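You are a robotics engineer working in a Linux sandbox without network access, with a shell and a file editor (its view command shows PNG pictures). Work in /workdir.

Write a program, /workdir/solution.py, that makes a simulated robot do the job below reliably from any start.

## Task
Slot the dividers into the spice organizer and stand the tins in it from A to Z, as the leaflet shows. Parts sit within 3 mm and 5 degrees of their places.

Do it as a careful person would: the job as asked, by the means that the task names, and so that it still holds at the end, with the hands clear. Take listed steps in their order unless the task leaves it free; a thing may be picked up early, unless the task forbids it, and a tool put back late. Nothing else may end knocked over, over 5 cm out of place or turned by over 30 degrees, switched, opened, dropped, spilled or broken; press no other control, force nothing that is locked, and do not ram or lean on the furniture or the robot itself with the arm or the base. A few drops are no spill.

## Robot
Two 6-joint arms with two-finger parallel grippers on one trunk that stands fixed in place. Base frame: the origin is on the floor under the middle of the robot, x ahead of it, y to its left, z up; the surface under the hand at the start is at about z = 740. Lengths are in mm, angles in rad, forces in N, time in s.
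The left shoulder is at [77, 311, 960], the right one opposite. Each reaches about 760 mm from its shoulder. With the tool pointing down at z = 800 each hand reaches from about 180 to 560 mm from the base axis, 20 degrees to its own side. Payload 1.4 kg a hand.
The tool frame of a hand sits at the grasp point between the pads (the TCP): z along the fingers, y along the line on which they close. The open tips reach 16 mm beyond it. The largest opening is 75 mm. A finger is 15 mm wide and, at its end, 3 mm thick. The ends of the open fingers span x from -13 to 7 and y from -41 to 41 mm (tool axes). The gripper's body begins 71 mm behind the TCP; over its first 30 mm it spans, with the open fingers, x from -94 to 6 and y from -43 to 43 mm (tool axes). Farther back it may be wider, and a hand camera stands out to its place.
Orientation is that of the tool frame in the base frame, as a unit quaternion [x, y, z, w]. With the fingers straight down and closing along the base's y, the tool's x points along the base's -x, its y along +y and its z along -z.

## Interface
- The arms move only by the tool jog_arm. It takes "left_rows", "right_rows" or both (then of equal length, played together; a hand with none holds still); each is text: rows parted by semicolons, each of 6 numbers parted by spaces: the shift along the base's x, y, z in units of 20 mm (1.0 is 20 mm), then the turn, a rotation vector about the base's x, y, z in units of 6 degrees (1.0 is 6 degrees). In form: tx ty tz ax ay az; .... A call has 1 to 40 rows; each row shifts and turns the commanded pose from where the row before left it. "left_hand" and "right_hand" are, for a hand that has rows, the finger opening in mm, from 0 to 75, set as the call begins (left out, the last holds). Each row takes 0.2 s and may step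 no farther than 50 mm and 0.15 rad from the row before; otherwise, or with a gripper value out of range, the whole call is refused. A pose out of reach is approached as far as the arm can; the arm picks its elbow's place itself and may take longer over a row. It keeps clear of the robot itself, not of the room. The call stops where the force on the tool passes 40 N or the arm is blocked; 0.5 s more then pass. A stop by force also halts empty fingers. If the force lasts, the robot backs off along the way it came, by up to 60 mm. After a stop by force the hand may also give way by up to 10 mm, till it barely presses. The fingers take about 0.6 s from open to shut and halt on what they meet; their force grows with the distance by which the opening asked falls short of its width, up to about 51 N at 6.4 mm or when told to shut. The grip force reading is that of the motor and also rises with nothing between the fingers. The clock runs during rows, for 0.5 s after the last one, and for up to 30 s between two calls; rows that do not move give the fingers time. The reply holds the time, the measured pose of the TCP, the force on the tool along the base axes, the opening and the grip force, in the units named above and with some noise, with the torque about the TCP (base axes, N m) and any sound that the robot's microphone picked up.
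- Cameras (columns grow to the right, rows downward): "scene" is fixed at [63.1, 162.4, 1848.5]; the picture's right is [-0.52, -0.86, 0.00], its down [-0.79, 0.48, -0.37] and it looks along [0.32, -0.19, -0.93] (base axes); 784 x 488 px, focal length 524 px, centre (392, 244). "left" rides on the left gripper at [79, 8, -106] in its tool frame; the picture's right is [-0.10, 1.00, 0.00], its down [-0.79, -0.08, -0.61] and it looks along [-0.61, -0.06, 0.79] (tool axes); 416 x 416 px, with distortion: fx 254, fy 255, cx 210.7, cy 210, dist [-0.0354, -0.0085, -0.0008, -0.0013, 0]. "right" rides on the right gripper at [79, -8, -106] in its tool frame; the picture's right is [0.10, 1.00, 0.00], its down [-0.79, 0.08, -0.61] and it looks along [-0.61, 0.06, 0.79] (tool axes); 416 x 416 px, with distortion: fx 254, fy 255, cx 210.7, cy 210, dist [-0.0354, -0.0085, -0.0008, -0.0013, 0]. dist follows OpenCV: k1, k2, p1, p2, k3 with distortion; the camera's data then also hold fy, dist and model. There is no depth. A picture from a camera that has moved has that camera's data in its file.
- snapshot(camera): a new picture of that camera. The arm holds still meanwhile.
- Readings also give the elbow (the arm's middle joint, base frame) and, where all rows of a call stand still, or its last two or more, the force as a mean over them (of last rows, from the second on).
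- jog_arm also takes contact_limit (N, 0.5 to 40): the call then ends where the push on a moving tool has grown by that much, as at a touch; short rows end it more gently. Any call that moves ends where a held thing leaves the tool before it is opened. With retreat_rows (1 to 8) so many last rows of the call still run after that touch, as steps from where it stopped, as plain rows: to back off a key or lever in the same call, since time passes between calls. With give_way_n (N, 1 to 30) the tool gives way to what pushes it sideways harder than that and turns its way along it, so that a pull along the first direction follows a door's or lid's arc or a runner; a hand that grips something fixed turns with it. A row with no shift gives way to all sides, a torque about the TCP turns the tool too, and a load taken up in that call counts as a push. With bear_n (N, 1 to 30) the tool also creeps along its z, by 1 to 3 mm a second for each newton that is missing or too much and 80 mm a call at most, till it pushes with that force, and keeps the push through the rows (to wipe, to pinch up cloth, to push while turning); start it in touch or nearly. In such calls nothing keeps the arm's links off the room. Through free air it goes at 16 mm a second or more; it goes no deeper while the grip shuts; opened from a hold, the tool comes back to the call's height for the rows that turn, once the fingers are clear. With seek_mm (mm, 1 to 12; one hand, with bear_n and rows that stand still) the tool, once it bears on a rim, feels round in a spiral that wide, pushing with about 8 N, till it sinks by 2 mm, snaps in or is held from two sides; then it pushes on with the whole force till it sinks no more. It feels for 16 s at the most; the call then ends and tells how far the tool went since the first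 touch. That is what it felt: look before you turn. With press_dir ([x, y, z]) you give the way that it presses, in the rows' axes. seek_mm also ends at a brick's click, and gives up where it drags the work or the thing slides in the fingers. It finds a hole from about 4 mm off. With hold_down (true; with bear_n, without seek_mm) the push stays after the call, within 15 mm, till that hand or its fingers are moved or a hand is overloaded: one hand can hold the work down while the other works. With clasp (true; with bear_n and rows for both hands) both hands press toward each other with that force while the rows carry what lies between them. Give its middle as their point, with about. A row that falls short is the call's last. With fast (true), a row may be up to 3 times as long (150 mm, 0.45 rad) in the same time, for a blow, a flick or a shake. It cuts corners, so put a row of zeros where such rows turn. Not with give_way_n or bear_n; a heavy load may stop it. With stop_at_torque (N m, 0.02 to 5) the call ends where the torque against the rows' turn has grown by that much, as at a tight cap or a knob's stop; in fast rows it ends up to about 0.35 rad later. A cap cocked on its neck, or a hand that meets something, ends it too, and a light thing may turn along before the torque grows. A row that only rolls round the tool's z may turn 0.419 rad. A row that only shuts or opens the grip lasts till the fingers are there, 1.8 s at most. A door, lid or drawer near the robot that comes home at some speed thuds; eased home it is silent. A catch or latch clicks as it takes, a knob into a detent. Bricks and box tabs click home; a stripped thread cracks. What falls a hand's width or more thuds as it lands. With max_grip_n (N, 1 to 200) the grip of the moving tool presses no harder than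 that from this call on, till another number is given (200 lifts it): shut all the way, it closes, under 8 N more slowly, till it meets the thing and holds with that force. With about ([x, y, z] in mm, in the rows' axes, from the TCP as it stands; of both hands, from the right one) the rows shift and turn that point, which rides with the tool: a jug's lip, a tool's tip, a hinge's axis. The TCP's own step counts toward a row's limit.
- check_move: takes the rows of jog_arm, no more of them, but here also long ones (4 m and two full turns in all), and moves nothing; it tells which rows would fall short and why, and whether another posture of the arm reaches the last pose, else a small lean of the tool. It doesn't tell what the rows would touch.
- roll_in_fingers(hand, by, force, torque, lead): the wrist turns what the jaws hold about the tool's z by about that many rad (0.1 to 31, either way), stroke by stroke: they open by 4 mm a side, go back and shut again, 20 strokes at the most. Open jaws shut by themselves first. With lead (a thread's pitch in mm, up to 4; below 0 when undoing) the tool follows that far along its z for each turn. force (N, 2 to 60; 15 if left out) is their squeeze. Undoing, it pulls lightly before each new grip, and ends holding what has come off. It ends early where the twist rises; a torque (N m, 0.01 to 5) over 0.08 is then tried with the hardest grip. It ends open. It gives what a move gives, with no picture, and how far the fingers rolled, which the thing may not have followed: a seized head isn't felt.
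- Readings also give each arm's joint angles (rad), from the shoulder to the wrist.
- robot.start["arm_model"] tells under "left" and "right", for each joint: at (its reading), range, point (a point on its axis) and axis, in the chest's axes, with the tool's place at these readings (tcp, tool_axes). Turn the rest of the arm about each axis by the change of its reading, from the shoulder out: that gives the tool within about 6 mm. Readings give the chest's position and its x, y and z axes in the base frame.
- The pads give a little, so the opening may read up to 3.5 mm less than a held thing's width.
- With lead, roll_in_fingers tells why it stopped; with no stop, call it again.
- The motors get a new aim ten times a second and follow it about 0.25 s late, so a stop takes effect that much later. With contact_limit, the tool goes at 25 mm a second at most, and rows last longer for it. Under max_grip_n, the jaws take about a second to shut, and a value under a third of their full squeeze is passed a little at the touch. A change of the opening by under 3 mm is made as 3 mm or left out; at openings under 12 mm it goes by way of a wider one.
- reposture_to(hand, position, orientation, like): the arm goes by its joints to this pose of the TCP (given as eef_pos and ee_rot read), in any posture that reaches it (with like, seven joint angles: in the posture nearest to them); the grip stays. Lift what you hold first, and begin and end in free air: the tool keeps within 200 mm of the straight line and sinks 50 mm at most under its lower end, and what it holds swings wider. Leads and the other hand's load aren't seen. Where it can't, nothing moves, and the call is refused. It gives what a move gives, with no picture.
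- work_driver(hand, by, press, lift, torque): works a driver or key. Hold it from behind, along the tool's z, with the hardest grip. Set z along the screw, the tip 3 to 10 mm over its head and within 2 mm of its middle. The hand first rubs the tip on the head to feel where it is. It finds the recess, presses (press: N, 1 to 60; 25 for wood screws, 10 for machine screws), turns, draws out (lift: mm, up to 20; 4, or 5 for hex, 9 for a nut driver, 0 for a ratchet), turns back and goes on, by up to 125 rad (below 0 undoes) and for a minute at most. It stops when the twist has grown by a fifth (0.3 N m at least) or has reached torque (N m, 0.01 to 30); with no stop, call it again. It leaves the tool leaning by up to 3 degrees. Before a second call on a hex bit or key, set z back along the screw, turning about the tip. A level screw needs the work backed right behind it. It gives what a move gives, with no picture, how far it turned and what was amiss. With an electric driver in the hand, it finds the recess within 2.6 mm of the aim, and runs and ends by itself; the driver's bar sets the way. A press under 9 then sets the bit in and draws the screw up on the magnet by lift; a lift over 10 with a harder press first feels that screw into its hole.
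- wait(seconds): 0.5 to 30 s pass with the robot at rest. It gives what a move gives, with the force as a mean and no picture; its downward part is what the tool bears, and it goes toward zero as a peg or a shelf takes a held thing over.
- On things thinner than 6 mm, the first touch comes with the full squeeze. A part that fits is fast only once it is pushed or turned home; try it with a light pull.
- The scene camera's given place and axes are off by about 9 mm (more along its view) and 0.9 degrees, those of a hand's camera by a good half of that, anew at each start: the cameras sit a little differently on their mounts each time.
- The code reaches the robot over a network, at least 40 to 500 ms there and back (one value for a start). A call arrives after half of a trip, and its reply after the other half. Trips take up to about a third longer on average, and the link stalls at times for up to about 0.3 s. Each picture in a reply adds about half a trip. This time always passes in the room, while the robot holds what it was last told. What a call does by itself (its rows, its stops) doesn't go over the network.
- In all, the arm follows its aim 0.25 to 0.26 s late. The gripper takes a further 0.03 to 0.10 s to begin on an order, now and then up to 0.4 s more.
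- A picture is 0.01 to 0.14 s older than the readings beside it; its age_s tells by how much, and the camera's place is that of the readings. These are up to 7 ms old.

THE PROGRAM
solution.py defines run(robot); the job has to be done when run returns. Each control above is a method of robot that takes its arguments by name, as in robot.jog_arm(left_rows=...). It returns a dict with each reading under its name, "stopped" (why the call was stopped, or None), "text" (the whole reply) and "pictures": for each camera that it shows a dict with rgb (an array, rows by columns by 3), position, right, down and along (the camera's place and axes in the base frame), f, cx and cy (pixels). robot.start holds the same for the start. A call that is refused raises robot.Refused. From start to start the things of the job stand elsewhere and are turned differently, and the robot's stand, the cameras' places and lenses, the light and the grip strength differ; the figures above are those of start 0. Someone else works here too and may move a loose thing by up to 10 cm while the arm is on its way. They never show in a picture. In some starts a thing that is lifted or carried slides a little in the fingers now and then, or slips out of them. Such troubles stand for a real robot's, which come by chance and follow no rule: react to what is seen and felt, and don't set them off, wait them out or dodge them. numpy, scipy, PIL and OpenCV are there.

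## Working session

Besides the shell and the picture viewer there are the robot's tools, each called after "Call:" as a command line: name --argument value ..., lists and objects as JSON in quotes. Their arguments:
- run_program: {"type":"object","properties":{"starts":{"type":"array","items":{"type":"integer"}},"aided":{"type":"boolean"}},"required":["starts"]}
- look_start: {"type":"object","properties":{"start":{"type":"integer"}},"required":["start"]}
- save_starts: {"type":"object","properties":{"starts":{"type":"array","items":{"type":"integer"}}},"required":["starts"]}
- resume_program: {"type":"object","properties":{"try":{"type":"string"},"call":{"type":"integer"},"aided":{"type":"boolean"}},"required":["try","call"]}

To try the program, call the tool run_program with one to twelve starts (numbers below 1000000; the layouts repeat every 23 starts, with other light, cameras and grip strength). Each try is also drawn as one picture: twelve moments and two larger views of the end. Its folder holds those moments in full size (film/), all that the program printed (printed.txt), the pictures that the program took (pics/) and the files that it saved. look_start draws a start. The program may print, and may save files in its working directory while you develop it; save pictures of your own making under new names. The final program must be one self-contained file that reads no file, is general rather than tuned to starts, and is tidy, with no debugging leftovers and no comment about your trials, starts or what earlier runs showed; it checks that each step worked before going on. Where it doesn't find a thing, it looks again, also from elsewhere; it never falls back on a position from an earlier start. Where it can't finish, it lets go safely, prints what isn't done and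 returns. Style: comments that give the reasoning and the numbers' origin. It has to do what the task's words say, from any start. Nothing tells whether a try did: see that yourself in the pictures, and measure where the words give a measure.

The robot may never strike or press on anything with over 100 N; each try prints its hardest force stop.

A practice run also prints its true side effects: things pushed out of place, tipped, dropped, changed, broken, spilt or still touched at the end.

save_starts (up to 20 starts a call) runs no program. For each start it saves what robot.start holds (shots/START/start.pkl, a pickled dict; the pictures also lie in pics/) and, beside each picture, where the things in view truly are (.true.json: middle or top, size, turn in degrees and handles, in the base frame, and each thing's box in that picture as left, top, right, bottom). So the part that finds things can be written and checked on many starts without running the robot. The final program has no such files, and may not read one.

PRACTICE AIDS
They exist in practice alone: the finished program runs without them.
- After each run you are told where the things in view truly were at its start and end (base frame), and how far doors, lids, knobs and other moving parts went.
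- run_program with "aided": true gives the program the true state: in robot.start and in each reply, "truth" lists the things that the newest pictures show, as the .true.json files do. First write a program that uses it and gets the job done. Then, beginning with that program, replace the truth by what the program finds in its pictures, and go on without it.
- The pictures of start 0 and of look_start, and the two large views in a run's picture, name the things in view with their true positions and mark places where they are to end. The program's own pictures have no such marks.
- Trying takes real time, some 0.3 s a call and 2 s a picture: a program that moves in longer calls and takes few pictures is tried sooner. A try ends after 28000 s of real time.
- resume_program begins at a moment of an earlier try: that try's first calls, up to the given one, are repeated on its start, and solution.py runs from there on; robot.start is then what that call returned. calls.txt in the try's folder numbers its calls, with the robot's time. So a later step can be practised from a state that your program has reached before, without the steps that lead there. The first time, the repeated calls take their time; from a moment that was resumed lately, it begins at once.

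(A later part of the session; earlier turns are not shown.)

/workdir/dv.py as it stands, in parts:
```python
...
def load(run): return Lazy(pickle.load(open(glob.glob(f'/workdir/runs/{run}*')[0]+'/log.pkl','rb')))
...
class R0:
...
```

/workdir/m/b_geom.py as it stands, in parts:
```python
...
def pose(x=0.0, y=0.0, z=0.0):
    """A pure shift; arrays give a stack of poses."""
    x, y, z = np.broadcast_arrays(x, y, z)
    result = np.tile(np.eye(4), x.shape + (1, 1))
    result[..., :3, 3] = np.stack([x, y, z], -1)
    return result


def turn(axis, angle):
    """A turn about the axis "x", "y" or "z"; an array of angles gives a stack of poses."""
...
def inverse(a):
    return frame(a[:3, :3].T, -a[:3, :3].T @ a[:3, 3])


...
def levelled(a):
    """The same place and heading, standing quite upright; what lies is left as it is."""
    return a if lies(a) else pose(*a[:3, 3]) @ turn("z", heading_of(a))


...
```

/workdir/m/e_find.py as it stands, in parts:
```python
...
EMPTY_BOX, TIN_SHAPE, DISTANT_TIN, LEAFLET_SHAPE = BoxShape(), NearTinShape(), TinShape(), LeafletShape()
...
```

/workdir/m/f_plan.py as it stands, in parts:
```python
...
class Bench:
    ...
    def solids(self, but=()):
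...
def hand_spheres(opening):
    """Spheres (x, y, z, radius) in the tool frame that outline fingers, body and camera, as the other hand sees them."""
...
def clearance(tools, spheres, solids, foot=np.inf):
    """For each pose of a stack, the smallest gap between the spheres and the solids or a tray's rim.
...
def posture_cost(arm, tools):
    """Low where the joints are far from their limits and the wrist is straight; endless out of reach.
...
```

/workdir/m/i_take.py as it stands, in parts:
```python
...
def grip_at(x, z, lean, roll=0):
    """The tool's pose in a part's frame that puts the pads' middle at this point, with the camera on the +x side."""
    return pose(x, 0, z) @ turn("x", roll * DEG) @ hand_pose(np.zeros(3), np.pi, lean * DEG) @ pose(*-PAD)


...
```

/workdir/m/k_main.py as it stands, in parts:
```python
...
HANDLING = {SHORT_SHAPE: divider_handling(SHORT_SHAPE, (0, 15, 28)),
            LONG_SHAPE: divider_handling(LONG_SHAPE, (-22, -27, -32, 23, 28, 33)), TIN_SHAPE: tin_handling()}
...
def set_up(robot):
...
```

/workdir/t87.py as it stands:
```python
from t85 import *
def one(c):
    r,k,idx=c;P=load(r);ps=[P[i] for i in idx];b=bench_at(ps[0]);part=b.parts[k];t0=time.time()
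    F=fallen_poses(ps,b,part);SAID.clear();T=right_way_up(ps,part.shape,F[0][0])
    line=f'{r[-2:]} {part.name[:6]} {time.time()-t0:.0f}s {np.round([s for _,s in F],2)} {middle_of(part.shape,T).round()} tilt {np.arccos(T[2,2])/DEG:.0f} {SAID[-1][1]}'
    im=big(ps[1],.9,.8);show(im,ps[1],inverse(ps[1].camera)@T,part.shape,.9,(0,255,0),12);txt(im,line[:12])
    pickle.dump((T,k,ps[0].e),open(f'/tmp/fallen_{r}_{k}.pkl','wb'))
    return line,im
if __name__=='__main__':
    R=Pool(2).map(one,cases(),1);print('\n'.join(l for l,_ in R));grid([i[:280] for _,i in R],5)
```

```bash
cd /workdir; grep -H '!! at call' runs/*/log.txt | cut -c1-190; for d in runs/*; do n=$(grep -c 'RESULT' $d/log.txt 2>/dev/null); [ "${n:-0}" -ge 15 ] && echo -n "$(basename $d) "; done
```

```text
runs/030_start0/log.txt:!! at call 420 z [ 243.42 -172.78  966.36] the short divider slipped out of the fingers | stopped in row 9 (right hand): the held thing left the tool; the commanded p
runs/031_start0/log.txt:!! at call 422 z [ 405.29 -278.54  884.55] the anise tin slipped out of the fingers | stopped in row 6 (right hand): the held thing left the tool; the commanded pose 
runs/032_start0/log.txt:!! at call 357 z [ 568.24 -409.74  815.23] the right arm cannot reach | None | []
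runs/032_start0/log.txt:!! at call 358 z [ 568.24 -409.74  815.23] the right arm cannot reach | None | []
runs/040_start4/log.txt:!! at call 737 z [737.74 370.92 806.  ] the left arm cannot reach | stopped in row 5 (left hand): the force on the tool passed its limit at 40 N (the readings are fro
runs/040_start4/log.txt:!! at call 737 z [737.74 370.92 806.  ] the left arm cannot reach | stopped in row 5 (left hand): the force on the tool passed its limit at 40 N (the readings are fro
runs/040_start4/log.txt:!! at call 737 z [737.74 370.92 806.  ] the left arm cannot reach | stopped in row 5 (left hand): the force on the tool passed its limit at 40 N (the readings are fro
runs/040_start4/log.txt:!! at call 737 z [737.74 370.92 806.  ] the left arm cannot reach | stopped in row 5 (left hand): the force on the tool passed its limit at 40 N (the readings are fro
runs/040_start4/log.txt:!! at call 737 z [737.74 370.92 806.  ] the left arm cannot reach | stopped in row 5 (left hand): the force on the tool passed its limit at 40 N (the readings are fro
runs/040_start4/log.txt:!! at call 737 z [737.74 370.92 806.  ] the left arm cannot reach | stopped in row 5 (left hand): the force on the tool passed its limit at 40 N (the readings are fro
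runs/040_start4/log.txt:!! at call 737 z [737.74 370.92 806.  ] the left arm cannot reach | stopped in row 5 (left hand): the force on the tool passed its limit at 40 N (the readings are fro
runs/040_start4/log.txt:!! at call 737 z [737.74 370.92 806.  ] the left arm cannot reach | stopped in row 5 (left hand): the force on the tool passed its limit at 40 N (the readings are fro
runs/040_start4/log.txt:!! at call 737 z [737.74 370.92 806.  ] the left arm cannot reach | stopped in row 5 (left hand): the force on the tool passed its limit at 40 N (the readings are fro
runs/040_start4/log.txt:!! at call 737 z [737.74 370.92 806.  ] the left arm cannot reach | stopped in row 5 (left hand): the force on the tool passed its limit at 40 N (the readings are fro
runs/040_start4/log.txt:!! at call 737 z [737.74 370.92 806.  ] the left arm cannot reach | stopped in row 5 (left hand): the force on the tool passed its limit at 40 N (the readings are fro
runs/040_start4/log.txt:!! at call 737 z [737.74 370.92 806.  ] the left arm cannot reach | stopped in row 5 (left hand): the force on the tool passed its limit at 40 N (the readings are fro
runs/040_start4/log.txt:!! at call 738 z [737.74 370.92 806.  ] the left arm cannot reach | stopped in row 5 (left hand): the force on the tool passed its limit at 40 N (the readings are fro
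runs/040_start4/log.txt:!! at call 738 z [737.74 370.92 806.  ] the left arm cannot reach | stopped in row 5 (left hand): the force on the tool passed its limit at 40 N (the readings are fro
runs/040_start4/log.txt:!! at call 738 z [737.74 370.92 806.  ] the left arm cannot reach | stopped in row 5 (left hand): the force on the tool passed its limit at 40 N (the readings are fro
runs/040_start4/log.txt:!! at call 738 z [737.74 370.92 806.  ] the left arm cannot reach | stopped in row 5 (left hand): the force on the tool passed its limit at 40 N (the readings are fro
runs/040_start4/log.txt:!! at call 738 z [737.74 370.92 806.  ] the left arm cannot reach | stopped in row 5 (left hand): the force on the tool passed its limit at 40 N (the readings are fro
runs/040_start4/log.txt:!! at call 738 z [737.74 370.92 806.  ] the left arm cannot reach | stopped in row 5 (left hand): the force on the tool passed its limit at 40 N (the readings are fro
runs/040_start4/log.txt:!! at call 738 z [737.74 370.92 806.  ] the left arm cannot reach | stopped in row 5 (left hand): the force on the tool passed its limit at 40 N (the readings are fro
runs/040_start4/log.txt:!! at call 738 z [737.74 370.92 806.  ] the left arm cannot reach | stopped in row 5 (left hand): the force on the tool passed its limit at 40 N (the readings are fro
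runs/040_start4/log.txt:!! at call 738 z [737.74 370.92 806.  ] the left arm cannot reach | stopped in row 5 (left hand): the force on the tool passed its limit at 40 N (the readings are fro
runs/040_start4/log.txt:!! at call 738 z [737.74 370.92 806.  ] the left arm cannot reach | stopped in row 5 (left hand): the force on the tool passed its limit at 40 N (the readings are fro
runs/040_start4/log.txt:!! at call 738 z [737.74 370.92 806.  ] the left arm cannot reach | stopped in row 5 (left hand): the force on the tool passed its limit at 40 N (the readings are fro
runs/040_start4/log.txt:!! at call 738 z [737.74 370.92 806.  ] the left arm cannot reach | stopped in row 5 (left hand): the force on the tool passed its limit at 40 N (the readings are fro
runs/040_start4/log.txt:!! at call 738 z [737.74 370.92 806.  ] the left arm cannot reach | stopped in row 5 (left hand): the force on the tool passed its limit at 40 N (the readings are fro
runs/040_start4/log.txt:!! at call 738 z [737.74 370.92 806.  ] the left arm cannot reach | stopped in row 5 (left hand): the force on the tool passed its limit at 40 N (the readings are fro
runs/040_start4/log.txt:!! at call 738 z [737.74 370.92 806.  ] the left arm cannot reach | stopped in row 5 (left hand): the force on the tool passed its limit at 40 N (the readings are fro
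runs/040_start4/log.txt:!! at call 738 z [737.74 370.92 806.  ] the left arm cannot reach | stopped in row 5 (left hand): the force on the tool passed its limit at 40 N (the readings are fro
runs/040_start4/log.txt:!! at call 738 z [737.74 370.92 806.  ] the left arm cannot reach | stopped in row 5 (left hand): the force on the tool passed its limit at 40 N (the readings are fro
runs/040_start4/log.txt:!! at call 738 z [737.74 370.92 806.  ] the left arm cannot reach | stopped in row 5 (left hand): the force on the tool passed its limit at 40 N (the readings are fro
runs/040_start4/log.txt:!! at call 738 z [737.74 370.92 806.  ] the left arm cannot reach | stopped in row 5 (left hand): the force on the tool passed its limit at 40 N (the readings are fro
runs/040_start4/log.txt:!! at call 738 z [737.74 370.92 806.  ] the left arm cannot reach | stopped in row 5 (left hand): the force on the tool passed its limit at 40 N (the readings are fro
runs/040_start4/log.txt:!! at call 738 z [737.74 370.92 806.  ] the left arm cannot reach | stopped in row 5 (left hand): the force on the tool passed its limit at 40 N (the readings are fro
runs/040_start4/log.txt:!! at call 738 z [737.74 370.92 806.  ] the left arm cannot reach | stopped in row 5 (left hand): the force on the tool passed its limit at 40 N (the readings are fro
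runs/040_start4/log.txt:!! at call 738 z [737.74 370.92 806.  ] the left arm cannot reach | stopped in row 5 (left hand): the force on the tool passed its limit at 40 N (the readings are fro
runs/040_start4/log.txt:!! at call 738 z [737.74 370.92 806.  ] the left arm cannot reach | stopped in row 5 (left hand): the force on the tool passed its limit at 40 N (the readings are fro
runs/040_start4/log.txt:!! at call 738 z [737.74 370.92 806.  ] the left arm cannot reach | stopped in row 5 (left hand): the force on the tool passed its limit at 40 N (the readings are fro
runs/040_start4/log.txt:!! at call 738 z [737.74 370.92 806.  ] the left arm cannot reach | stopped in row 5 (left hand): the force on the tool passed its limit at 40 N (the readings are fro
runs/040_start4/log.txt:!! at call 738 z [737.74 370.92 806.  ] the left arm cannot reach | stopped in row 5 (left hand): the force on the tool passed its limit at 40 N (the readings are fro
runs/040_start4/log.txt:!! at call 738 z [737.74 370.92 806.  ] the left arm cannot reach | stopped in row 5 (left hand): the force on the tool passed its limit at 40 N (the readings are fro
runs/040_start4/log.txt:!! at call 738 z [737.74 370.92 806.  ] the left arm cannot reach | stopped in row 5 (left hand): the force on the tool passed its limit at 40 N (the readings are fro
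runs/040_start4/log.txt:!! at call 738 z [737.74 370.92 806.  ] the left arm cannot reach | stopped in row 5 (left hand): the force on the tool passed its limit at 40 N (the readings are fro
runs/040_start4/log.txt:!! at call 738 z [737.74 370.92 806.  ] the left arm cannot reach | stopped in row 5 (left hand): the force on the tool passed its limit at 40 N (the readings are fro
runs/040_start4/log.txt:!! at call 738 z [737.74 370.92 806.  ] the left arm cannot reach | stopped in row 5 (left hand): the force on the tool passed its limit at 40 N (the readings are fro
runs/040_start4/log.txt:!! at call 738 z [737.74 370.92 806.  ] the left arm cannot reach | stopped in row 5 (left hand): the force on the tool passed its limit at 40 N (the readings are fro
runs/040_start4/log.txt:!! at call 738 z [737.74 370.92 806.  ] the left arm cannot reach | stopped in row 5 (left hand): the force on the tool passed its limit at 40 N (the readings are fro
runs/040_start4/log.txt:!! at call 738 z [737.74 370.92 806.  ] the left arm cannot reach | stopped in row 5 (left hand): the force on the tool passed its limit at 40 N (the readings are fro
runs/040_start4/log.txt:!! at call 738 z [737.74 370.92 806.  ] the left arm cannot reach | stopped in row 5 (left hand): the force on the tool passed its limit at 40 N (the readings are fro
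runs/040_start4/log.txt:!! at call 738 z [737.74 370.92 806.  ] the left arm cannot reach | stopped in row 5 (left hand): the force on the tool passed its limit at 40 N (the readings are fro
runs/040_start4/log.txt:!! at call 738 z [737.74 370.92 806.  ] the left arm cannot reach | stopped in row 5 (left hand): the force on the tool passed its limit at 40 N (the readings are fro
runs/040_start4/log.txt:!! at call 738 z [737.74 370.92 806.  ] the left arm cannot reach | stopped in row 5 (left hand): the force on the tool passed its limit at 40 N (the readings are fro
runs/040_start4/log.txt:!! at call 738 z [737.74 370.92 806.  ] the left arm cannot reach | stopped in row 5 (left hand): the force on the tool passed its limit at 40 N (the readings are fro
runs/040_start4/log.txt:!! at call 738 z [737.74 370.92 806.  ] the left arm cannot reach | stopped in row 5 (left hand): the force on the tool passed its limit at 40 N (the readings are fro
runs/040_start4/log.txt:!! at call 738 z [737.74 370.92 806.  ] the left arm cannot reach | stopped in row 5 (left hand): the force on the tool passed its limit at 40 N (the readings are fro
runs/040_start4/log.txt:!! at call 738 z [737.74 370.92 806.  ] the left arm cannot reach | stopped in row 5 (left hand): the force on the tool passed its limit at 40 N (the readings are fro
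runs/040_start4/log.txt:!! at call 738 z [737.74 370.92 806.  ] the left arm cannot reach | stopped in row 5 (left hand): the force on the tool passed its limit at 40 N (the readings are fro
runs/040_start4/log.txt:!! at call 738 z [737.74 370.92 806.  ] the left arm cannot reach | stopped in row 5 (left hand): the force on the tool passed its limit at 40 N (the readings are fro
runs/040_start4/log.txt:!! at call 738 z [737.74 370.92 806.  ] the left arm cannot reach | stopped in row 5 (left hand): the force on the tool passed its limit at 40 N (the readings are fro
runs/040_start4/log.txt:!! at call 738 z [737.74 370.92 806.  ] the left arm cannot reach | stopped in row 5 (left hand): the force on the tool passed its limit at 40 N (the readings are fro
runs/040_start4/log.txt:!! at call 738 z [737.74 370.92 806.  ] the left arm cannot reach | stopped in row 5 (left hand): the force on the tool passed its limit at 40 N (the readings are fro
runs/040_start4/log.txt:!! at call 738 z [737.74 370.92 806.  ] the left arm cannot reach | stopped in row 5 (left hand): the force on the tool passed its limit at 40 N (the readings are fro
runs/040_start4/log.txt:!! at call 738 z [737.74 370.92 806.  ] the left arm cannot reach | stopped in row 5 (left hand): the force on the tool passed its limit at 40 N (the readings are fro
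runs/040_start4/log.txt:!! at call 738 z [737.74 370.92 806.  ] the left arm cannot reach | stopped in row 5 (left hand): the force on the tool passed its limit at 40 N (the readings are fro
runs/040_start4/log.txt:!! at call 738 z [737.74 370.92 806.  ] the left arm cannot reach | stopped in row 5 (left hand): the force on the tool passed its limit at 40 N (the readings are fro
runs/040_start4/log.txt:!! at call 738 z [737.74 370.92 806.  ] the left arm cannot reach | stopped in row 5 (left hand): the force on the tool passed its limit at 40 N (the readings are fro
runs/040_start4/log.txt:!! at call 738 z [737.74 370.92 806.  ] the left arm cannot reach | stopped in row 5 (left hand): the force on the tool passed its limit at 40 N (the readings are fro
runs/040_start4/log.txt:!! at call 738 z [737.74 370.92 806.  ] the left arm cannot reach | stopped in row 5 (left hand): the force on the tool passed its limit at 40 N (the readings are fro
runs/040_start4/log.txt:!! at call 738 z [737.74 370.92 806.  ] the left arm cannot reach | stopped in row 5 (left hand): the force on the tool passed its limit at 40 N (the readings are fro
runs/040_start4/log.txt:!! at call 738 z [737.74 370.92 806.  ] the left arm cannot reach | stopped in row 5 (left hand): the force on the tool passed its limit at 40 N (the readings are fro
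runs/040_start4/log.txt:!! at call 738 z [737.74 370.92 806.  ] the left arm cannot reach | stopped in row 5 (left hand): the force on the tool passed its limit at 40 N (the readings are fro
runs/040_start4/log.txt:!! at call 738 z [737.74 370.92 806.  ] the left arm cannot reach | stopped in row 5 (left hand): the force on the tool passed its limit at 40 N (the readings are fro
runs/040_start4/log.txt:!! at call 738 z [737.74 370.92 806.  ] the left arm cannot reach | stopped in row 5 (left hand): the force on the tool passed its limit at 40 N (the readings are fro
runs/040_start4/log.txt:!! at call 738 z [737.74 370.92 806.  ] the left arm cannot reach | stopped in row 5 (left hand): the force on the tool passed its limit at 40 N (the readings are fro
runs/040_start4/log.txt:!! at call 738 z [737.74 370.92 806.  ] the left arm cannot reach | stopped in row 5 (left hand): the force on the tool passed its limit at 40 N (the readings are fro
runs/040_start4/log.txt:!! at call 738 z [737.74 370.92 806.  ] the left arm cannot reach | stopped in row 5 (left hand): the force on the tool passed its limit at 40 N (the readings are fro
runs/040_start4/log.txt:!! at call 738 z [737.74 370.92 806.  ] the left arm cannot reach | stopped in row 5 (left hand): the force on the tool passed its limit at 40 N (the readings are fro
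runs/040_start4/log.txt:!! at call 738 z [737.74 370.92 806.  ] the left arm cannot reach | stopped in row 5 (left hand): the force on the tool passed its limit at 40 N (the readings are fro
runs/040_start4/log.txt:!! at call 738 z [737.74 370.92 806.  ] the left arm cannot reach | stopped in row 5 (left hand): the force on the tool passed its limit at 40 N (the readings are fro
runs/040_start4/log.txt:!! at call 738 z [737.74 370.92 806.  ] the left arm cannot reach | stopped in row 5 (left hand): the force on the tool passed its limit at 40 N (the readings are fro
runs/040_start4/log.txt:!! at call 738 z [737.74 370.92 806.  ] the left arm cannot reach | stopped in row 5 (left hand): the force on the tool passed its limit at 40 N (the readings are fro
runs/040_start4/log.txt:!! at call 738 z [737.74 370.92 806.  ] the left arm cannot reach | stopped in row 5 (left hand): the force on the tool passed its limit at 40 N (the readings are fro
runs/040_start4/log.txt:!! at call 738 z [737.74 370.92 806.  ] the left arm cannot reach | stopped in row 5 (left hand): the force on the tool passed its limit at 40 N (the readings are fro
runs/040_start4/log.txt:!! at call 738 z [737.74 370.92 806.  ] the left arm cannot reach | stopped in row 5 (left hand): the force on the tool passed its limit at 40 N (the readings are fro
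runs/040_start4/log.txt:!! at call 738 z [737.74 370.92 806.  ] the left arm cannot reach | stopped in row 5 (left hand): the force on the tool passed its limit at 40 N (the readings are fro
runs/040_start4/log.txt:!! at call 738 z [737.74 370.92 806.  ] the left arm cannot reach | stopped in row 5 (left hand): the force on the tool passed its limit at 40 N (the readings are fro
runs/040_start4/log.txt:!! at call 738 z [737.74 370.92 806.  ] the left arm cannot reach | stopped in row 5 (left hand): the force on the tool passed its limit at 40 N (the readings are fro
runs/040_start4/log.txt:!! at call 738 z [737.74 370.92 806.  ] the left arm cannot reach | stopped in row 5 (left hand): the force on the tool passed its limit at 40 N (the readings are fro
runs/040_start4/log.txt:!! at call 738 z [737.74 370.92 806.  ] the left arm cannot reach | stopped in row 5 (left hand): the force on the tool passed its limit at 40 N (the readings are fro
runs/040_start4/log.txt:!! at call 738 z [737.74 370.92 806.  ] the left arm cannot reach | stopped in row 5 (left hand): the force on the tool passed its limit at 40 N (the readings are fro
runs/040_start4/log.txt:!! at call 738 z [737.74 370.92 806.  ] the left arm cannot reach | stopped in row 5 (left hand): the force on the tool passed its limit at 40 N (the readings are fro
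runs/040_start4/log.txt:!! at call 738 z [737.74 370.92 806.  ] the left arm cannot reach | stopped in row 5 (left hand): the force on the tool passed its limit at 40 N (the readings are fro
runs/040_start4/log.txt:!! at call 738 z [737.74 370.92 806.  ] the left arm cannot reach | stopped in row 5 (left hand): the force on the tool passed its limit at 40 N (the readings are fro
runs/040_start4/log.txt:!! at call 738 z [737.74 370.92 806.  ] the left arm cannot reach | stopped in row 5 (left hand): the force on the tool passed its limit at 40 N (the readings are fro
runs/040_start4/log.txt:!! at call 738 z [737.74 370.92 806.  ] the left arm cannot reach | stopped in row 5 (left hand): the force on the tool passed its limit at 40 N (the readings are fro
runs/040_start4/log.txt:!! at call 738 z [737.74 370.92 806.  ] the left arm cannot reach | stopped in row 5 (left hand): the force on the tool passed its limit at 40 N (the readings are fro
runs/040_start4/log.txt:!! at call 738 z [737.74 370.92 806.  ] the left arm cannot reach | stopped in row 5 (left hand): the force on the tool passed its limit at 40 N (the readings are fro
runs/040_start4/log.txt:!! at call 738 z [737.74 370.92 806.  ] the left arm cannot reach | stopped in row 5 (left hand): the force on the tool passed its limit at 40 N (the readings are fro
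runs/040_start4/log.txt:!! at call 738 z [737.74 370.92 806.  ] the left arm cannot reach | stopped in row 5 (left hand): the force on the tool passed its limit at 40 N (the readings are fro
runs/040_start4/log.txt:!! at call 738 z [737.74 370.92 806.  ] the left arm cannot reach | stopped in row 5 (left hand): the force on the tool passed its limit at 40 N (the readings are fro
runs/040_start4/log.txt:!! at call 738 z [737.74 370.92 806.  ] the left arm cannot reach | stopped in row 5 (left hand): the force on the tool passed its limit at 40 N (the readings are fro
runs/040_start4/log.txt:!! at call 738 z [737.74 370.92 806.  ] the left arm cannot reach | stopped in row 5 (left hand): the force on the tool passed its limit at 40 N (the readings are fro
runs/040_start4/log.txt:!! at call 738 z [737.74 370.92 806.  ] the left arm cannot reach | stopped in row 5 (left hand): the force on the tool passed its limit at 40 N (the readings are fro
runs/040_start4/log.txt:!! at call 738 z [737.74 370.92 806.  ] the left arm cannot reach | stopped in row 5 (left hand): the force on the tool passed its limit at 40 N (the readings are fro
runs/040_start4/log.txt:!! at call 738 z [737.74 370.92 806.  ] the left arm cannot reach | stopped in row 5 (left hand): the force on the tool passed its limit at 40 N (the readings are fro
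runs/040_start4/log.txt:!! at call 738 z [737.74 370.92 806.  ] the left arm cannot reach | stopped in row 5 (left hand): the force on the tool passed its limit at 40 N (the readings are fro
runs/040_start4/log.txt:!! at call 738 z [737.74 370.92 806.  ] the left arm cannot reach | stopped in row 5 (left hand): the force on the tool passed its limit at 40 N (the readings are fro
runs/040_start4/log.txt:!! at call 738 z [737.74 370.92 806.  ] the left arm cannot reach | stopped in row 5 (left hand): the force on the tool passed its limit at 40 N (the readings are fro
runs/040_start4/log.txt:!! at call 738 z [737.74 370.92 806.  ] the left arm cannot reach | stopped in row 5 (left hand): the force on the tool passed its limit at 40 N (the readings are fro
runs/040_start4/log.txt:!! at call 738 z [737.74 370.92 806.  ] the left arm cannot reach | stopped in row 5 (left hand): the force on the tool passed its limit at 40 N (the readings are fro
runs/040_start4/log.txt:!! at call 738 z [737.74 370.92 806.  ] the left arm cannot reach | stopped in row 5 (left hand): the force on the tool passed its limit at 40 N (the readings are fro
runs/040_start4/log.txt:!! at call 738 z [737.74 370.92 806.  ] the left arm cannot reach | stopped in row 5 (left hand): the force on the tool passed its limit at 40 N (the readings are fro
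runs/040_start4/log.txt:!! at call 738 z [737.74 370.92 806.  ] the left arm cannot reach | stopped in row 5 (left hand): the force on the tool passed its limit at 40 N (the readings are fro
runs/040_start4/log.txt:!! at call 738 z [737.74 370.92 806.  ] the left arm cannot reach | stopped in row 5 (left hand): the force on the tool passed its limit at 40 N (the readings are fro
runs/040_start4/log.txt:!! at call 738 z [737.74 370.92 806.  ] the left arm cannot reach | stopped in row 5 (left hand): the force on the tool passed its limit at 40 N (the readings are fro
runs/040_start4/log.txt:!! at call 738 z [737.74 370.92 806.  ] the left arm cannot reach | stopped in row 5 (left hand): the force on the tool passed its limit at 40 N (the readings are fro
runs/040_start4/log.txt:!! at call 738 z [737.74 370.92 806.  ] the left arm cannot reach | stopped in row 5 (left hand): the force on the tool passed its limit at 40 N (the readings are fro
runs/040_start4/log.txt:!! at call 738 z [737.74 370.92 806.  ] the left arm cannot reach | stopped in row 5 (left hand): the force on the tool passed its limit at 40 N (the readings are fro
runs/040_start4/log.txt:!! at call 738 z [737.74 370.92 806.  ] the left arm cannot reach | stopped in row 5 (left hand): the force on the tool passed its limit at 40 N (the readings are fro
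runs/040_start4/log.txt:!! at call 738 z [737.74 370.92 806.  ] the left arm cannot reach | stopped in row 5 (left hand): the force on the tool passed its limit at 40 N (the readings are fro
runs/040_start4/log.txt:!! at call 738 z [737.74 370.92 806.  ] the left arm cannot reach | stopped in row 5 (left hand): the force on the tool passed its limit at 40 N (the readings are fro
runs/040_start4/log.txt:!! at call 738 z [737.74 370.92 806.  ] the left arm cannot reach | stopped in row 5 (left hand): the force on the tool passed its limit at 40 N (the readings are fro
runs/040_start4/log.txt:!! at call 738 z [737.74 370.92 806.  ] the left arm cannot reach | stopped in row 5 (left hand): the force on the tool passed its limit at 40 N (the readings are fro
runs/040_start4/log.txt:!! at call 738 z [737.74 370.92 806.  ] the left arm cannot reach | stopped in row 5 (left hand): the force on the tool passed its limit at 40 N (the readings are fro
runs/040_start4/log.txt:!! at call 738 z [737.74 370.92 806.  ] the left arm cannot reach | stopped in row 5 (left hand): the force on the tool passed its limit at 40 N (the readings are fro
runs/040_start4/log.txt:!! at call 738 z [737.74 370.92 806.  ] the left arm cannot reach | stopped in row 5 (left hand): the force on the tool passed its limit at 40 N (the readings are fro
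runs/040_start4/log.txt:!! at call 738 z [737.74 370.92 806.  ] the left arm cannot reach | stopped in row 5 (left hand): the force on the tool passed its limit at 40 N (the readings are fro
runs/040_start4/log.txt:!! at call 738 z [737.74 370.92 806.  ] the left arm cannot reach | stopped in row 5 (left hand): the force on the tool passed its limit at 40 N (the readings are fro
runs/040_start4/log.txt:!! at call 738 z [737.74 370.92 806.  ] the left arm cannot reach | stopped in row 5 (left hand): the force on the tool passed its limit at 40 N (the readings are fro
runs/040_start4/log.txt:!! at call 738 z [737.74 370.92 806.  ] the left arm cannot reach | stopped in row 5 (left hand): the force on the tool passed its limit at 40 N (the readings are fro
runs/040_start4/log.txt:!! at call 738 z [737.74 370.92 806.  ] the left arm cannot reach | stopped in row 5 (left hand): the force on the tool passed its limit at 40 N (the readings are fro
runs/040_start4/log.txt:!! at call 738 z [737.74 370.92 806.  ] the left arm cannot reach | stopped in row 5 (left hand): the force on the tool passed its limit at 40 N (the readings are fro
runs/040_start4/log.txt:!! at call 738 z [737.74 370.92 806.  ] the left arm cannot reach | stopped in row 5 (left hand): the force on the tool passed its limit at 40 N (the readings are fro
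runs/040_start4/log.txt:!! at call 738 z [737.74 370.92 806.  ] the left arm cannot reach | stopped in row 5 (left hand): the force on the tool passed its limit at 40 N (the readings are fro
runs/044_start9/log.txt:!! at call 560 z [485.95 171.6  884.91] the turmeric tin slipped out of the fingers | stopped in row 7 (left hand): the held thing left the tool; the commanded pose i
runs/045_start47/log.txt:!! at call 268 z [486.3  -40.55 903.19] the basil tin slipped out of the fingers | stopped in row 8 (right hand): the held thing left the tool; the commanded pose is
runs/045_start53/log.txt:!! at call 417 z [415.27 -76.18 908.61] the mace tin slipped out of the fingers | stopped in row 7 (right hand): the held thing left the tool; the commanded pose is 
runs/045_start61/log.txt:!! at call 501 z [575.46 166.72 904.26] the pepper tin slipped out of the fingers | stopped in row 12 (left hand): the held thing left the tool; the commanded pose i
runs/047_start53/log.txt:!! at call 417 z [ 299.92 -164.4   851.95] the mace tin slipped out of the fingers | stopped in row 4 (right hand): the held thing left the tool; the commanded pose 
runs/048_start19/log.txt:!! at call 284 z [340.01  30.42 877.69] the basil tin slipped out of the fingers | stopped in row 6 (right hand): the held thing left the tool; the commanded pose is
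runs/048_start19/log.txt:!! at call 530 z [625.61 -65.45 877.27] the turmeric tin slipped out of the fingers | stopped in row 7 (right hand): the held thing left the tool; the commanded pose
030_start0 034_start1 034_start2 034_start3 038_start7 040_start14 040_start18 040_start3 040_start4 040_start5 044_start11 044_start13 044_start4 044_start6 044_start8 044_start9 045_start46 045_start47 045_start48 045_start53 045_start56 045_start58 045_start61 047_start0 047_start47 047_start53 047_start61 
```

```bash
cd /workdir; timeout 500 python3 t87.py | cut -c1-140 | head -24
```

```text
16 short  2s [0.41 0.11 0.1  0.04 0.04] [ 479. -144.  774.] tilt 86 [0.05 2.47]
16 short  2s [0.62 0.36 0.15 0.09 0.07] [ 516. -272.  743.] tilt 93 [2.7  0.67]
16 short  1s [0.5  0.3  0.29 0.11 0.1 ] [ 515. -273.  743.] tilt 92 [2.01 1.  ]
16 short  1s [0.58 0.35 0.22 0.07 0.05] [ 515. -272.  742.] tilt 94 [1.03 0.01]
16 long d 2s [0.36 0.3  0.23 0.23 0.2 ] [ 521. -310.  749.] tilt 88 [0.96 0.05]
20 short  1s [0.42 0.1  0.04] [ 417. -168.  779.] tilt 78 [-0.02  0.83]
20 short  2s [0.31 0.27 0.07 0.03 0.02] [ 395. -301.  772.] tilt 87 [-0.01  2.42]
20 short  1s [0.43 0.35 0.22 0.04 0.03] [ 418. -168.  776.] tilt 78 [ 1.37 -0.02]
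20 short  1s [0.29 0.1  0.07 0.03 0.02] [ 350. -489.  769.] tilt 33 [ 2.58 -0.02]
20 long d 2s [0.4  0.21 0.19 0.19 0.17] [ 489. -349.  749.] tilt 90 [ 1.37 -0.  ]
19 chili  2s [0.35 0.06 0.04 0.03 0.03] [314. -83. 763.] tilt 87 [0.02 0.24]
19 dill t 2s [0.14 0.14 0.07] [527.  87. 787.] tilt 38 [-0.05  0.12]
19 fennel 2s [0.28 0.13 0.1  0.08 0.06] [455.  43. 803.] tilt 61 [ 0.08 -0.03]
19 ginger 2s [0.48 0.22 0.19 0.12 0.11] [518. 151. 760.] tilt 86 [0.38 0.05]
19 nutmeg 2s [0.41 0.19 0.18 0.17 0.16] [ 633. -176.  758.] tilt 89 [0.25 0.08]
19 oregan 2s [0.34 0.17 0.11 0.11 0.08] [497. -23. 806.] tilt 54 [ 0.07 -0.06]
19 pepper 2s [0.47 0.12 0.11 0.1  0.1 ] [547. 232. 761.] tilt 90 [0.06 1.71]
19 sumac  2s [0.3  0.19 0.09 0.07 0.04] [617.  79. 757.] tilt 85 [0.19 0.09]
19 turmer 2s [0.22 0.19 0.14 0.13 0.12] [434. -24. 836.] tilt 38 [-0.05  0.12]
47 basil  2s [0.45 0.14 0.09] [444. -49. 802.] tilt 53 [ 0.41 -0.04]
53 mace t 2s [0.46 0.06] [312. -63. 764.] tilt 83 [0.01 0.23]
61 pepper 2s [0.49 0.15 0.07] [652. 235. 759.] tilt 89 [0.74 0.07]
```

View /workdir/v/s.png

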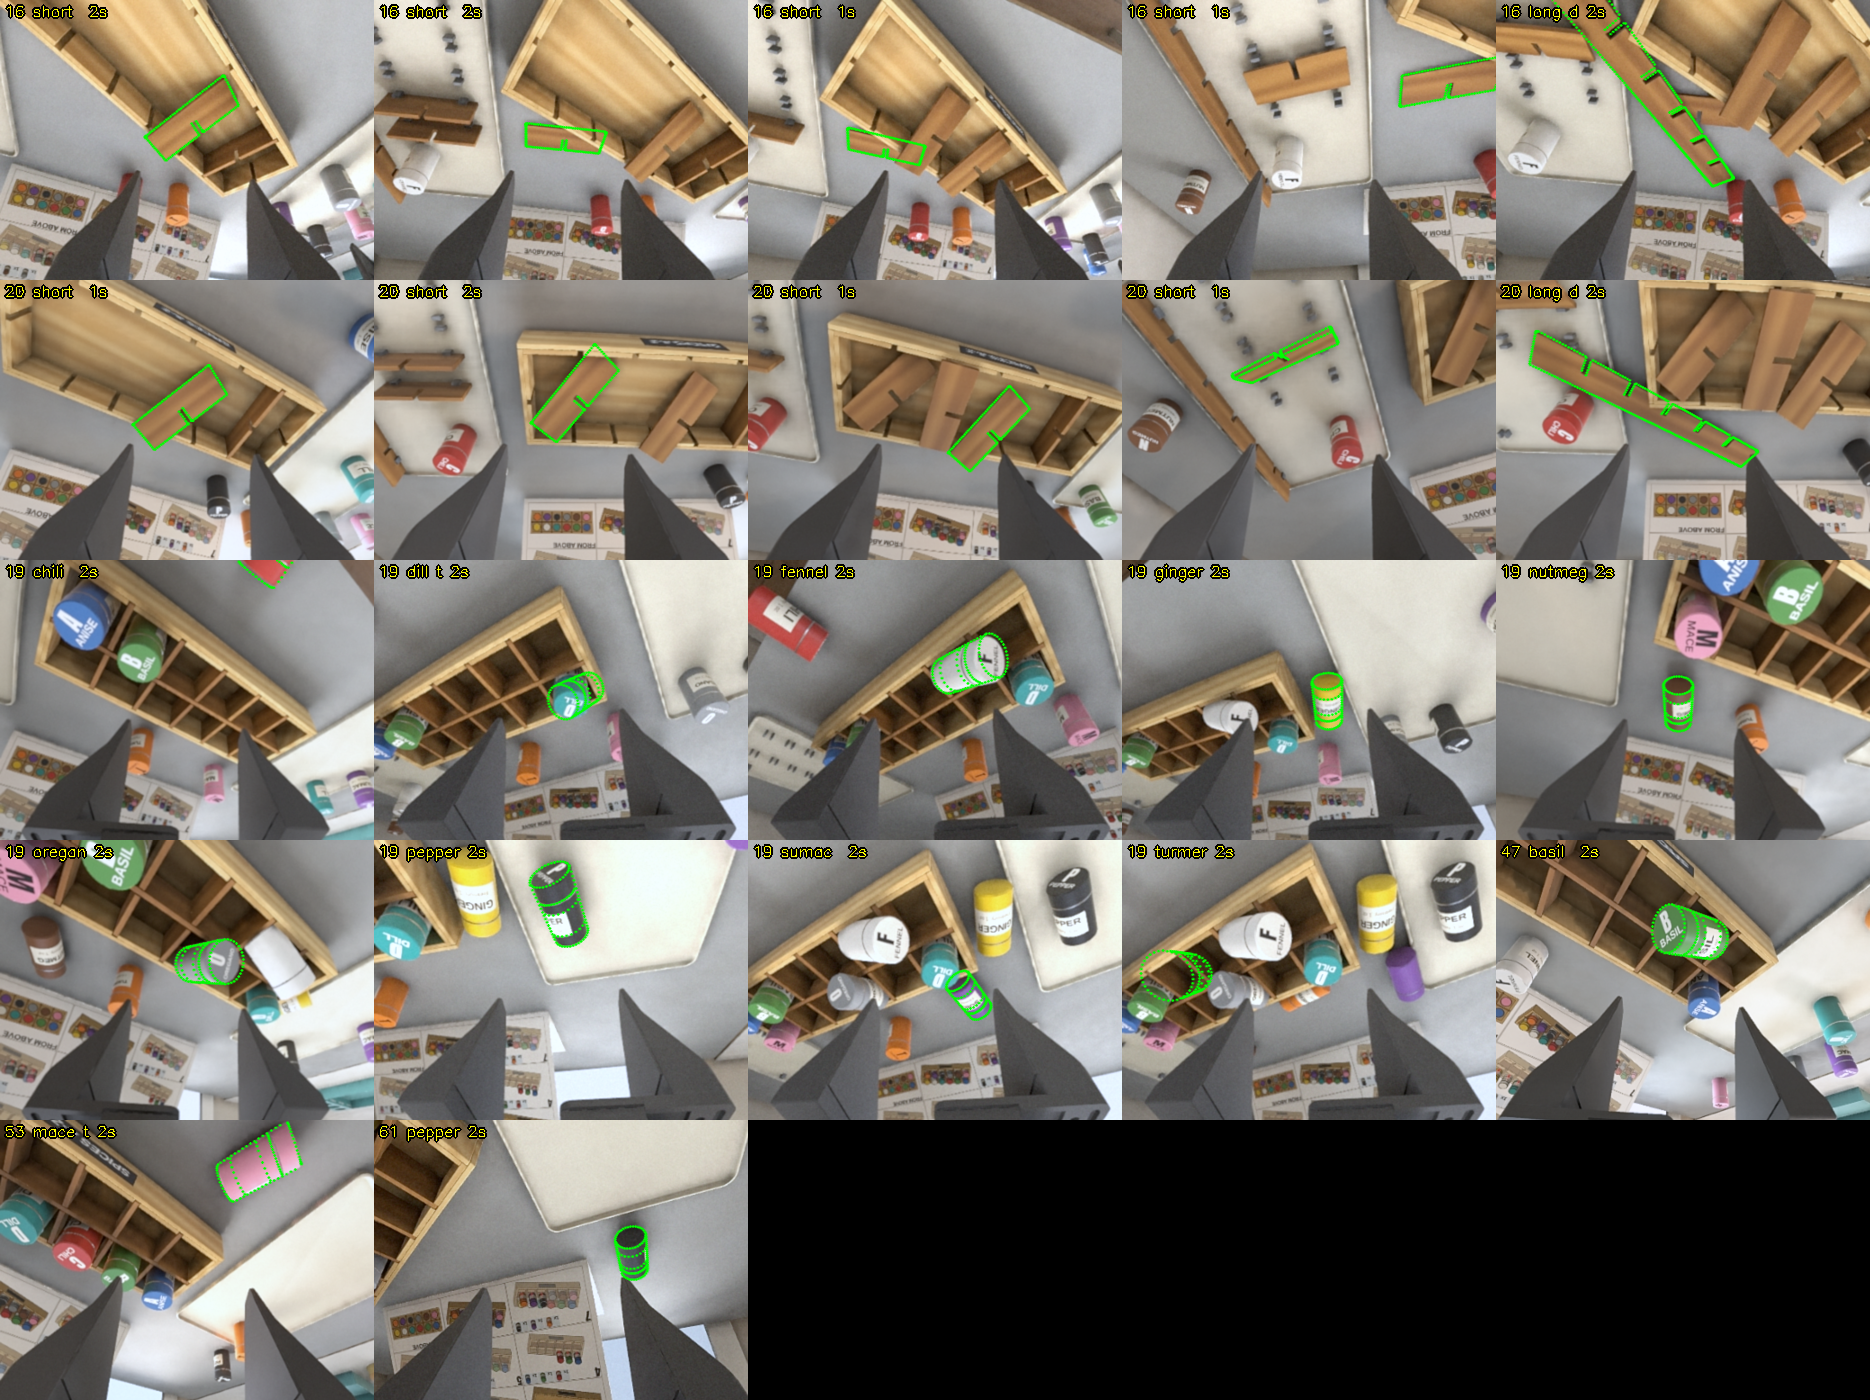

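```bash
cd /workdir; cat > t89.py <<'E'
from t88 import *
def setup(f):
    T,k,e=pickle.load(open(f,'rb'));run=f.split('_',1)[1].rsplit('_',1)[0]
    cp=pickle.load(open(sorted(glob.glob(f'/workdir/runs/{run}*/cp*.pkl'))[0],'rb'))
    arms,b=set_up(R0);b.box,b.leaflet,b.bare=e['box'],e['leaflet'],cp['bare']
    for q,v in zip(b.parts,e['parts']): q.pose,q.lost,q.home=v
    for a,d in zip(arms,cp['arms']): a.values,a.base=d['values'],d['base']
    part=b.parts[k];part.pose,part.lost=levelled(T),False
    return arms,b,part
if __name__=='__main__':
  for f in ('048_start20_0','048_start20_1'):
    arms,b,part=setup(f'/tmp/fallen_{f}.pkl');print(f,(inverse(b.box)@part.pose)[:3].round(2).tolist())
    for yaw in (0,np.pi):
      for x in (-40,-28,0,15,28,40):
        out=''
        for lean in (-30,-15,0,15,30):
            g=grip_at(x,20,lean,90)@pose(z=-5);t=pose(z=12)@part.pose@turn('z',yaw)@g
            out+=f" | {min(posture_cost(a,t) for a in arms):4.1f} {clearance(t,hand_spheres(54),b.solids(but=[part]),part.pose[2,3]+12):4.0f}"
        print(round(yaw),x,out)
  arms,b,part=setup('/tmp/fallen_048_start19_13.pkl');print(part.pose[:3],b.leaflet[:3,3])
  how=HANDLING[TIN_SHAPE]
  for g in how.grips[-7:]:
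    t=part.pose@turn('z',how.yaws)@g;c=posture_cost(arms[1],t);k=c.argmin();print(c[k].round(1),clearance(t[k],hand_spheres(56),b.solids(but=[part]),part.pose[2,3]).round())
E
python3 t89.py
```

```text
048_start20_0 [[0.5, 0.0, -0.87, -1.44], [0.78, 0.43, 0.45, 13.88], [0.37, -0.9, 0.21, 34.3]]
0 -40  |  1.0  -15 |  1.1   -4 |  1.6   -4 |  inf   -0 |  inf    8
0 -28  |  1.2   -5 |  1.3   -4 |  2.0   -2 |  inf    8 |  inf   17
0 0  |  2.1   -5 |  2.2    0 |  inf   10 |  inf    9 |  inf    9
0 15  |  2.9   -4 |  inf    6 |  inf    9 |  inf    9 |  inf    7
0 28  |  inf   -6 |  inf   10 |  inf   12 |  inf   12 |  inf   12
0 40  |  inf  -10 |  inf   10 |  inf    9 |  inf    7 |  inf    6
3 -40  |  inf  -98 |  inf -139 |  inf -177 |  inf -202 |  inf -213
3 -28  |  inf -103 |  inf -143 |  inf -182 |  inf -207 |  inf -217
3 0  |  inf -113 |  inf -154 |  inf -192 |  inf -217 |  inf -228
3 15  |  inf -119 |  inf -159 |  inf -198 |  inf -223 |  inf -233
3 28  |  inf -123 |  inf -164 |  inf -202 |  inf -228 |  inf -238
3 40  |  inf -128 |  inf -168 |  inf -207 |  inf -232 |  inf -242
048_start20_1 [[0.63, 0.17, -0.76, 130.28], [0.71, 0.29, 0.65, -12.73], [0.33, -0.94, 0.05, 31.02]]
0 -40  |  1.4   -5 |  1.9   -5 |  inf   -4 |  inf   -4 |  inf   -4
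0 -28  |  2.0   -5 |  2.6   -4 |  inf   -5 |  inf   -3 |  inf    0
0 0  |  inf   -7 |  inf   -1 |  inf    7 |  inf   15 |  inf   16
0 15  |  inf  -10 |  inf    5 |  inf   10 |  inf    9 |  inf    8
0 28  |  inf   -5 |  inf    4 |  inf    2 |  inf    2 |  inf    2
0 40  |  inf   -3 |  inf    1 |  inf    2 |  inf    2 |  inf    0
3 -40  |  inf -111 |  inf -159 |  inf -196 |  inf -219 |  inf -226
3 -28  |  inf -115 |  inf -163 |  inf -200 |  inf -223 |  inf -230
3 0  |  inf -124 |  inf -172 |  inf -209 |  inf -232 |  inf -239
3 15  |  inf -129 |  inf -177 |  inf -214 |  inf -237 |  inf -244
3 28  |  inf -133 |  inf -182 |  inf -218 |  inf -241 |  inf -248
3 40  |  inf -137 |  inf -186 |  inf -222 |  inf -245 |  inf -252
[[  -0.28   -0.      0.96  599.56]
 [   0.96   -0.02    0.28 -186.01]
 [   0.02    1.      0.01  758.16]] [758.21 -55.18 740.  ]
inf -48.0
inf -49.0
inf -39.0
inf -39.0
inf -35.0
inf -40.0
0.0 -19.0
```

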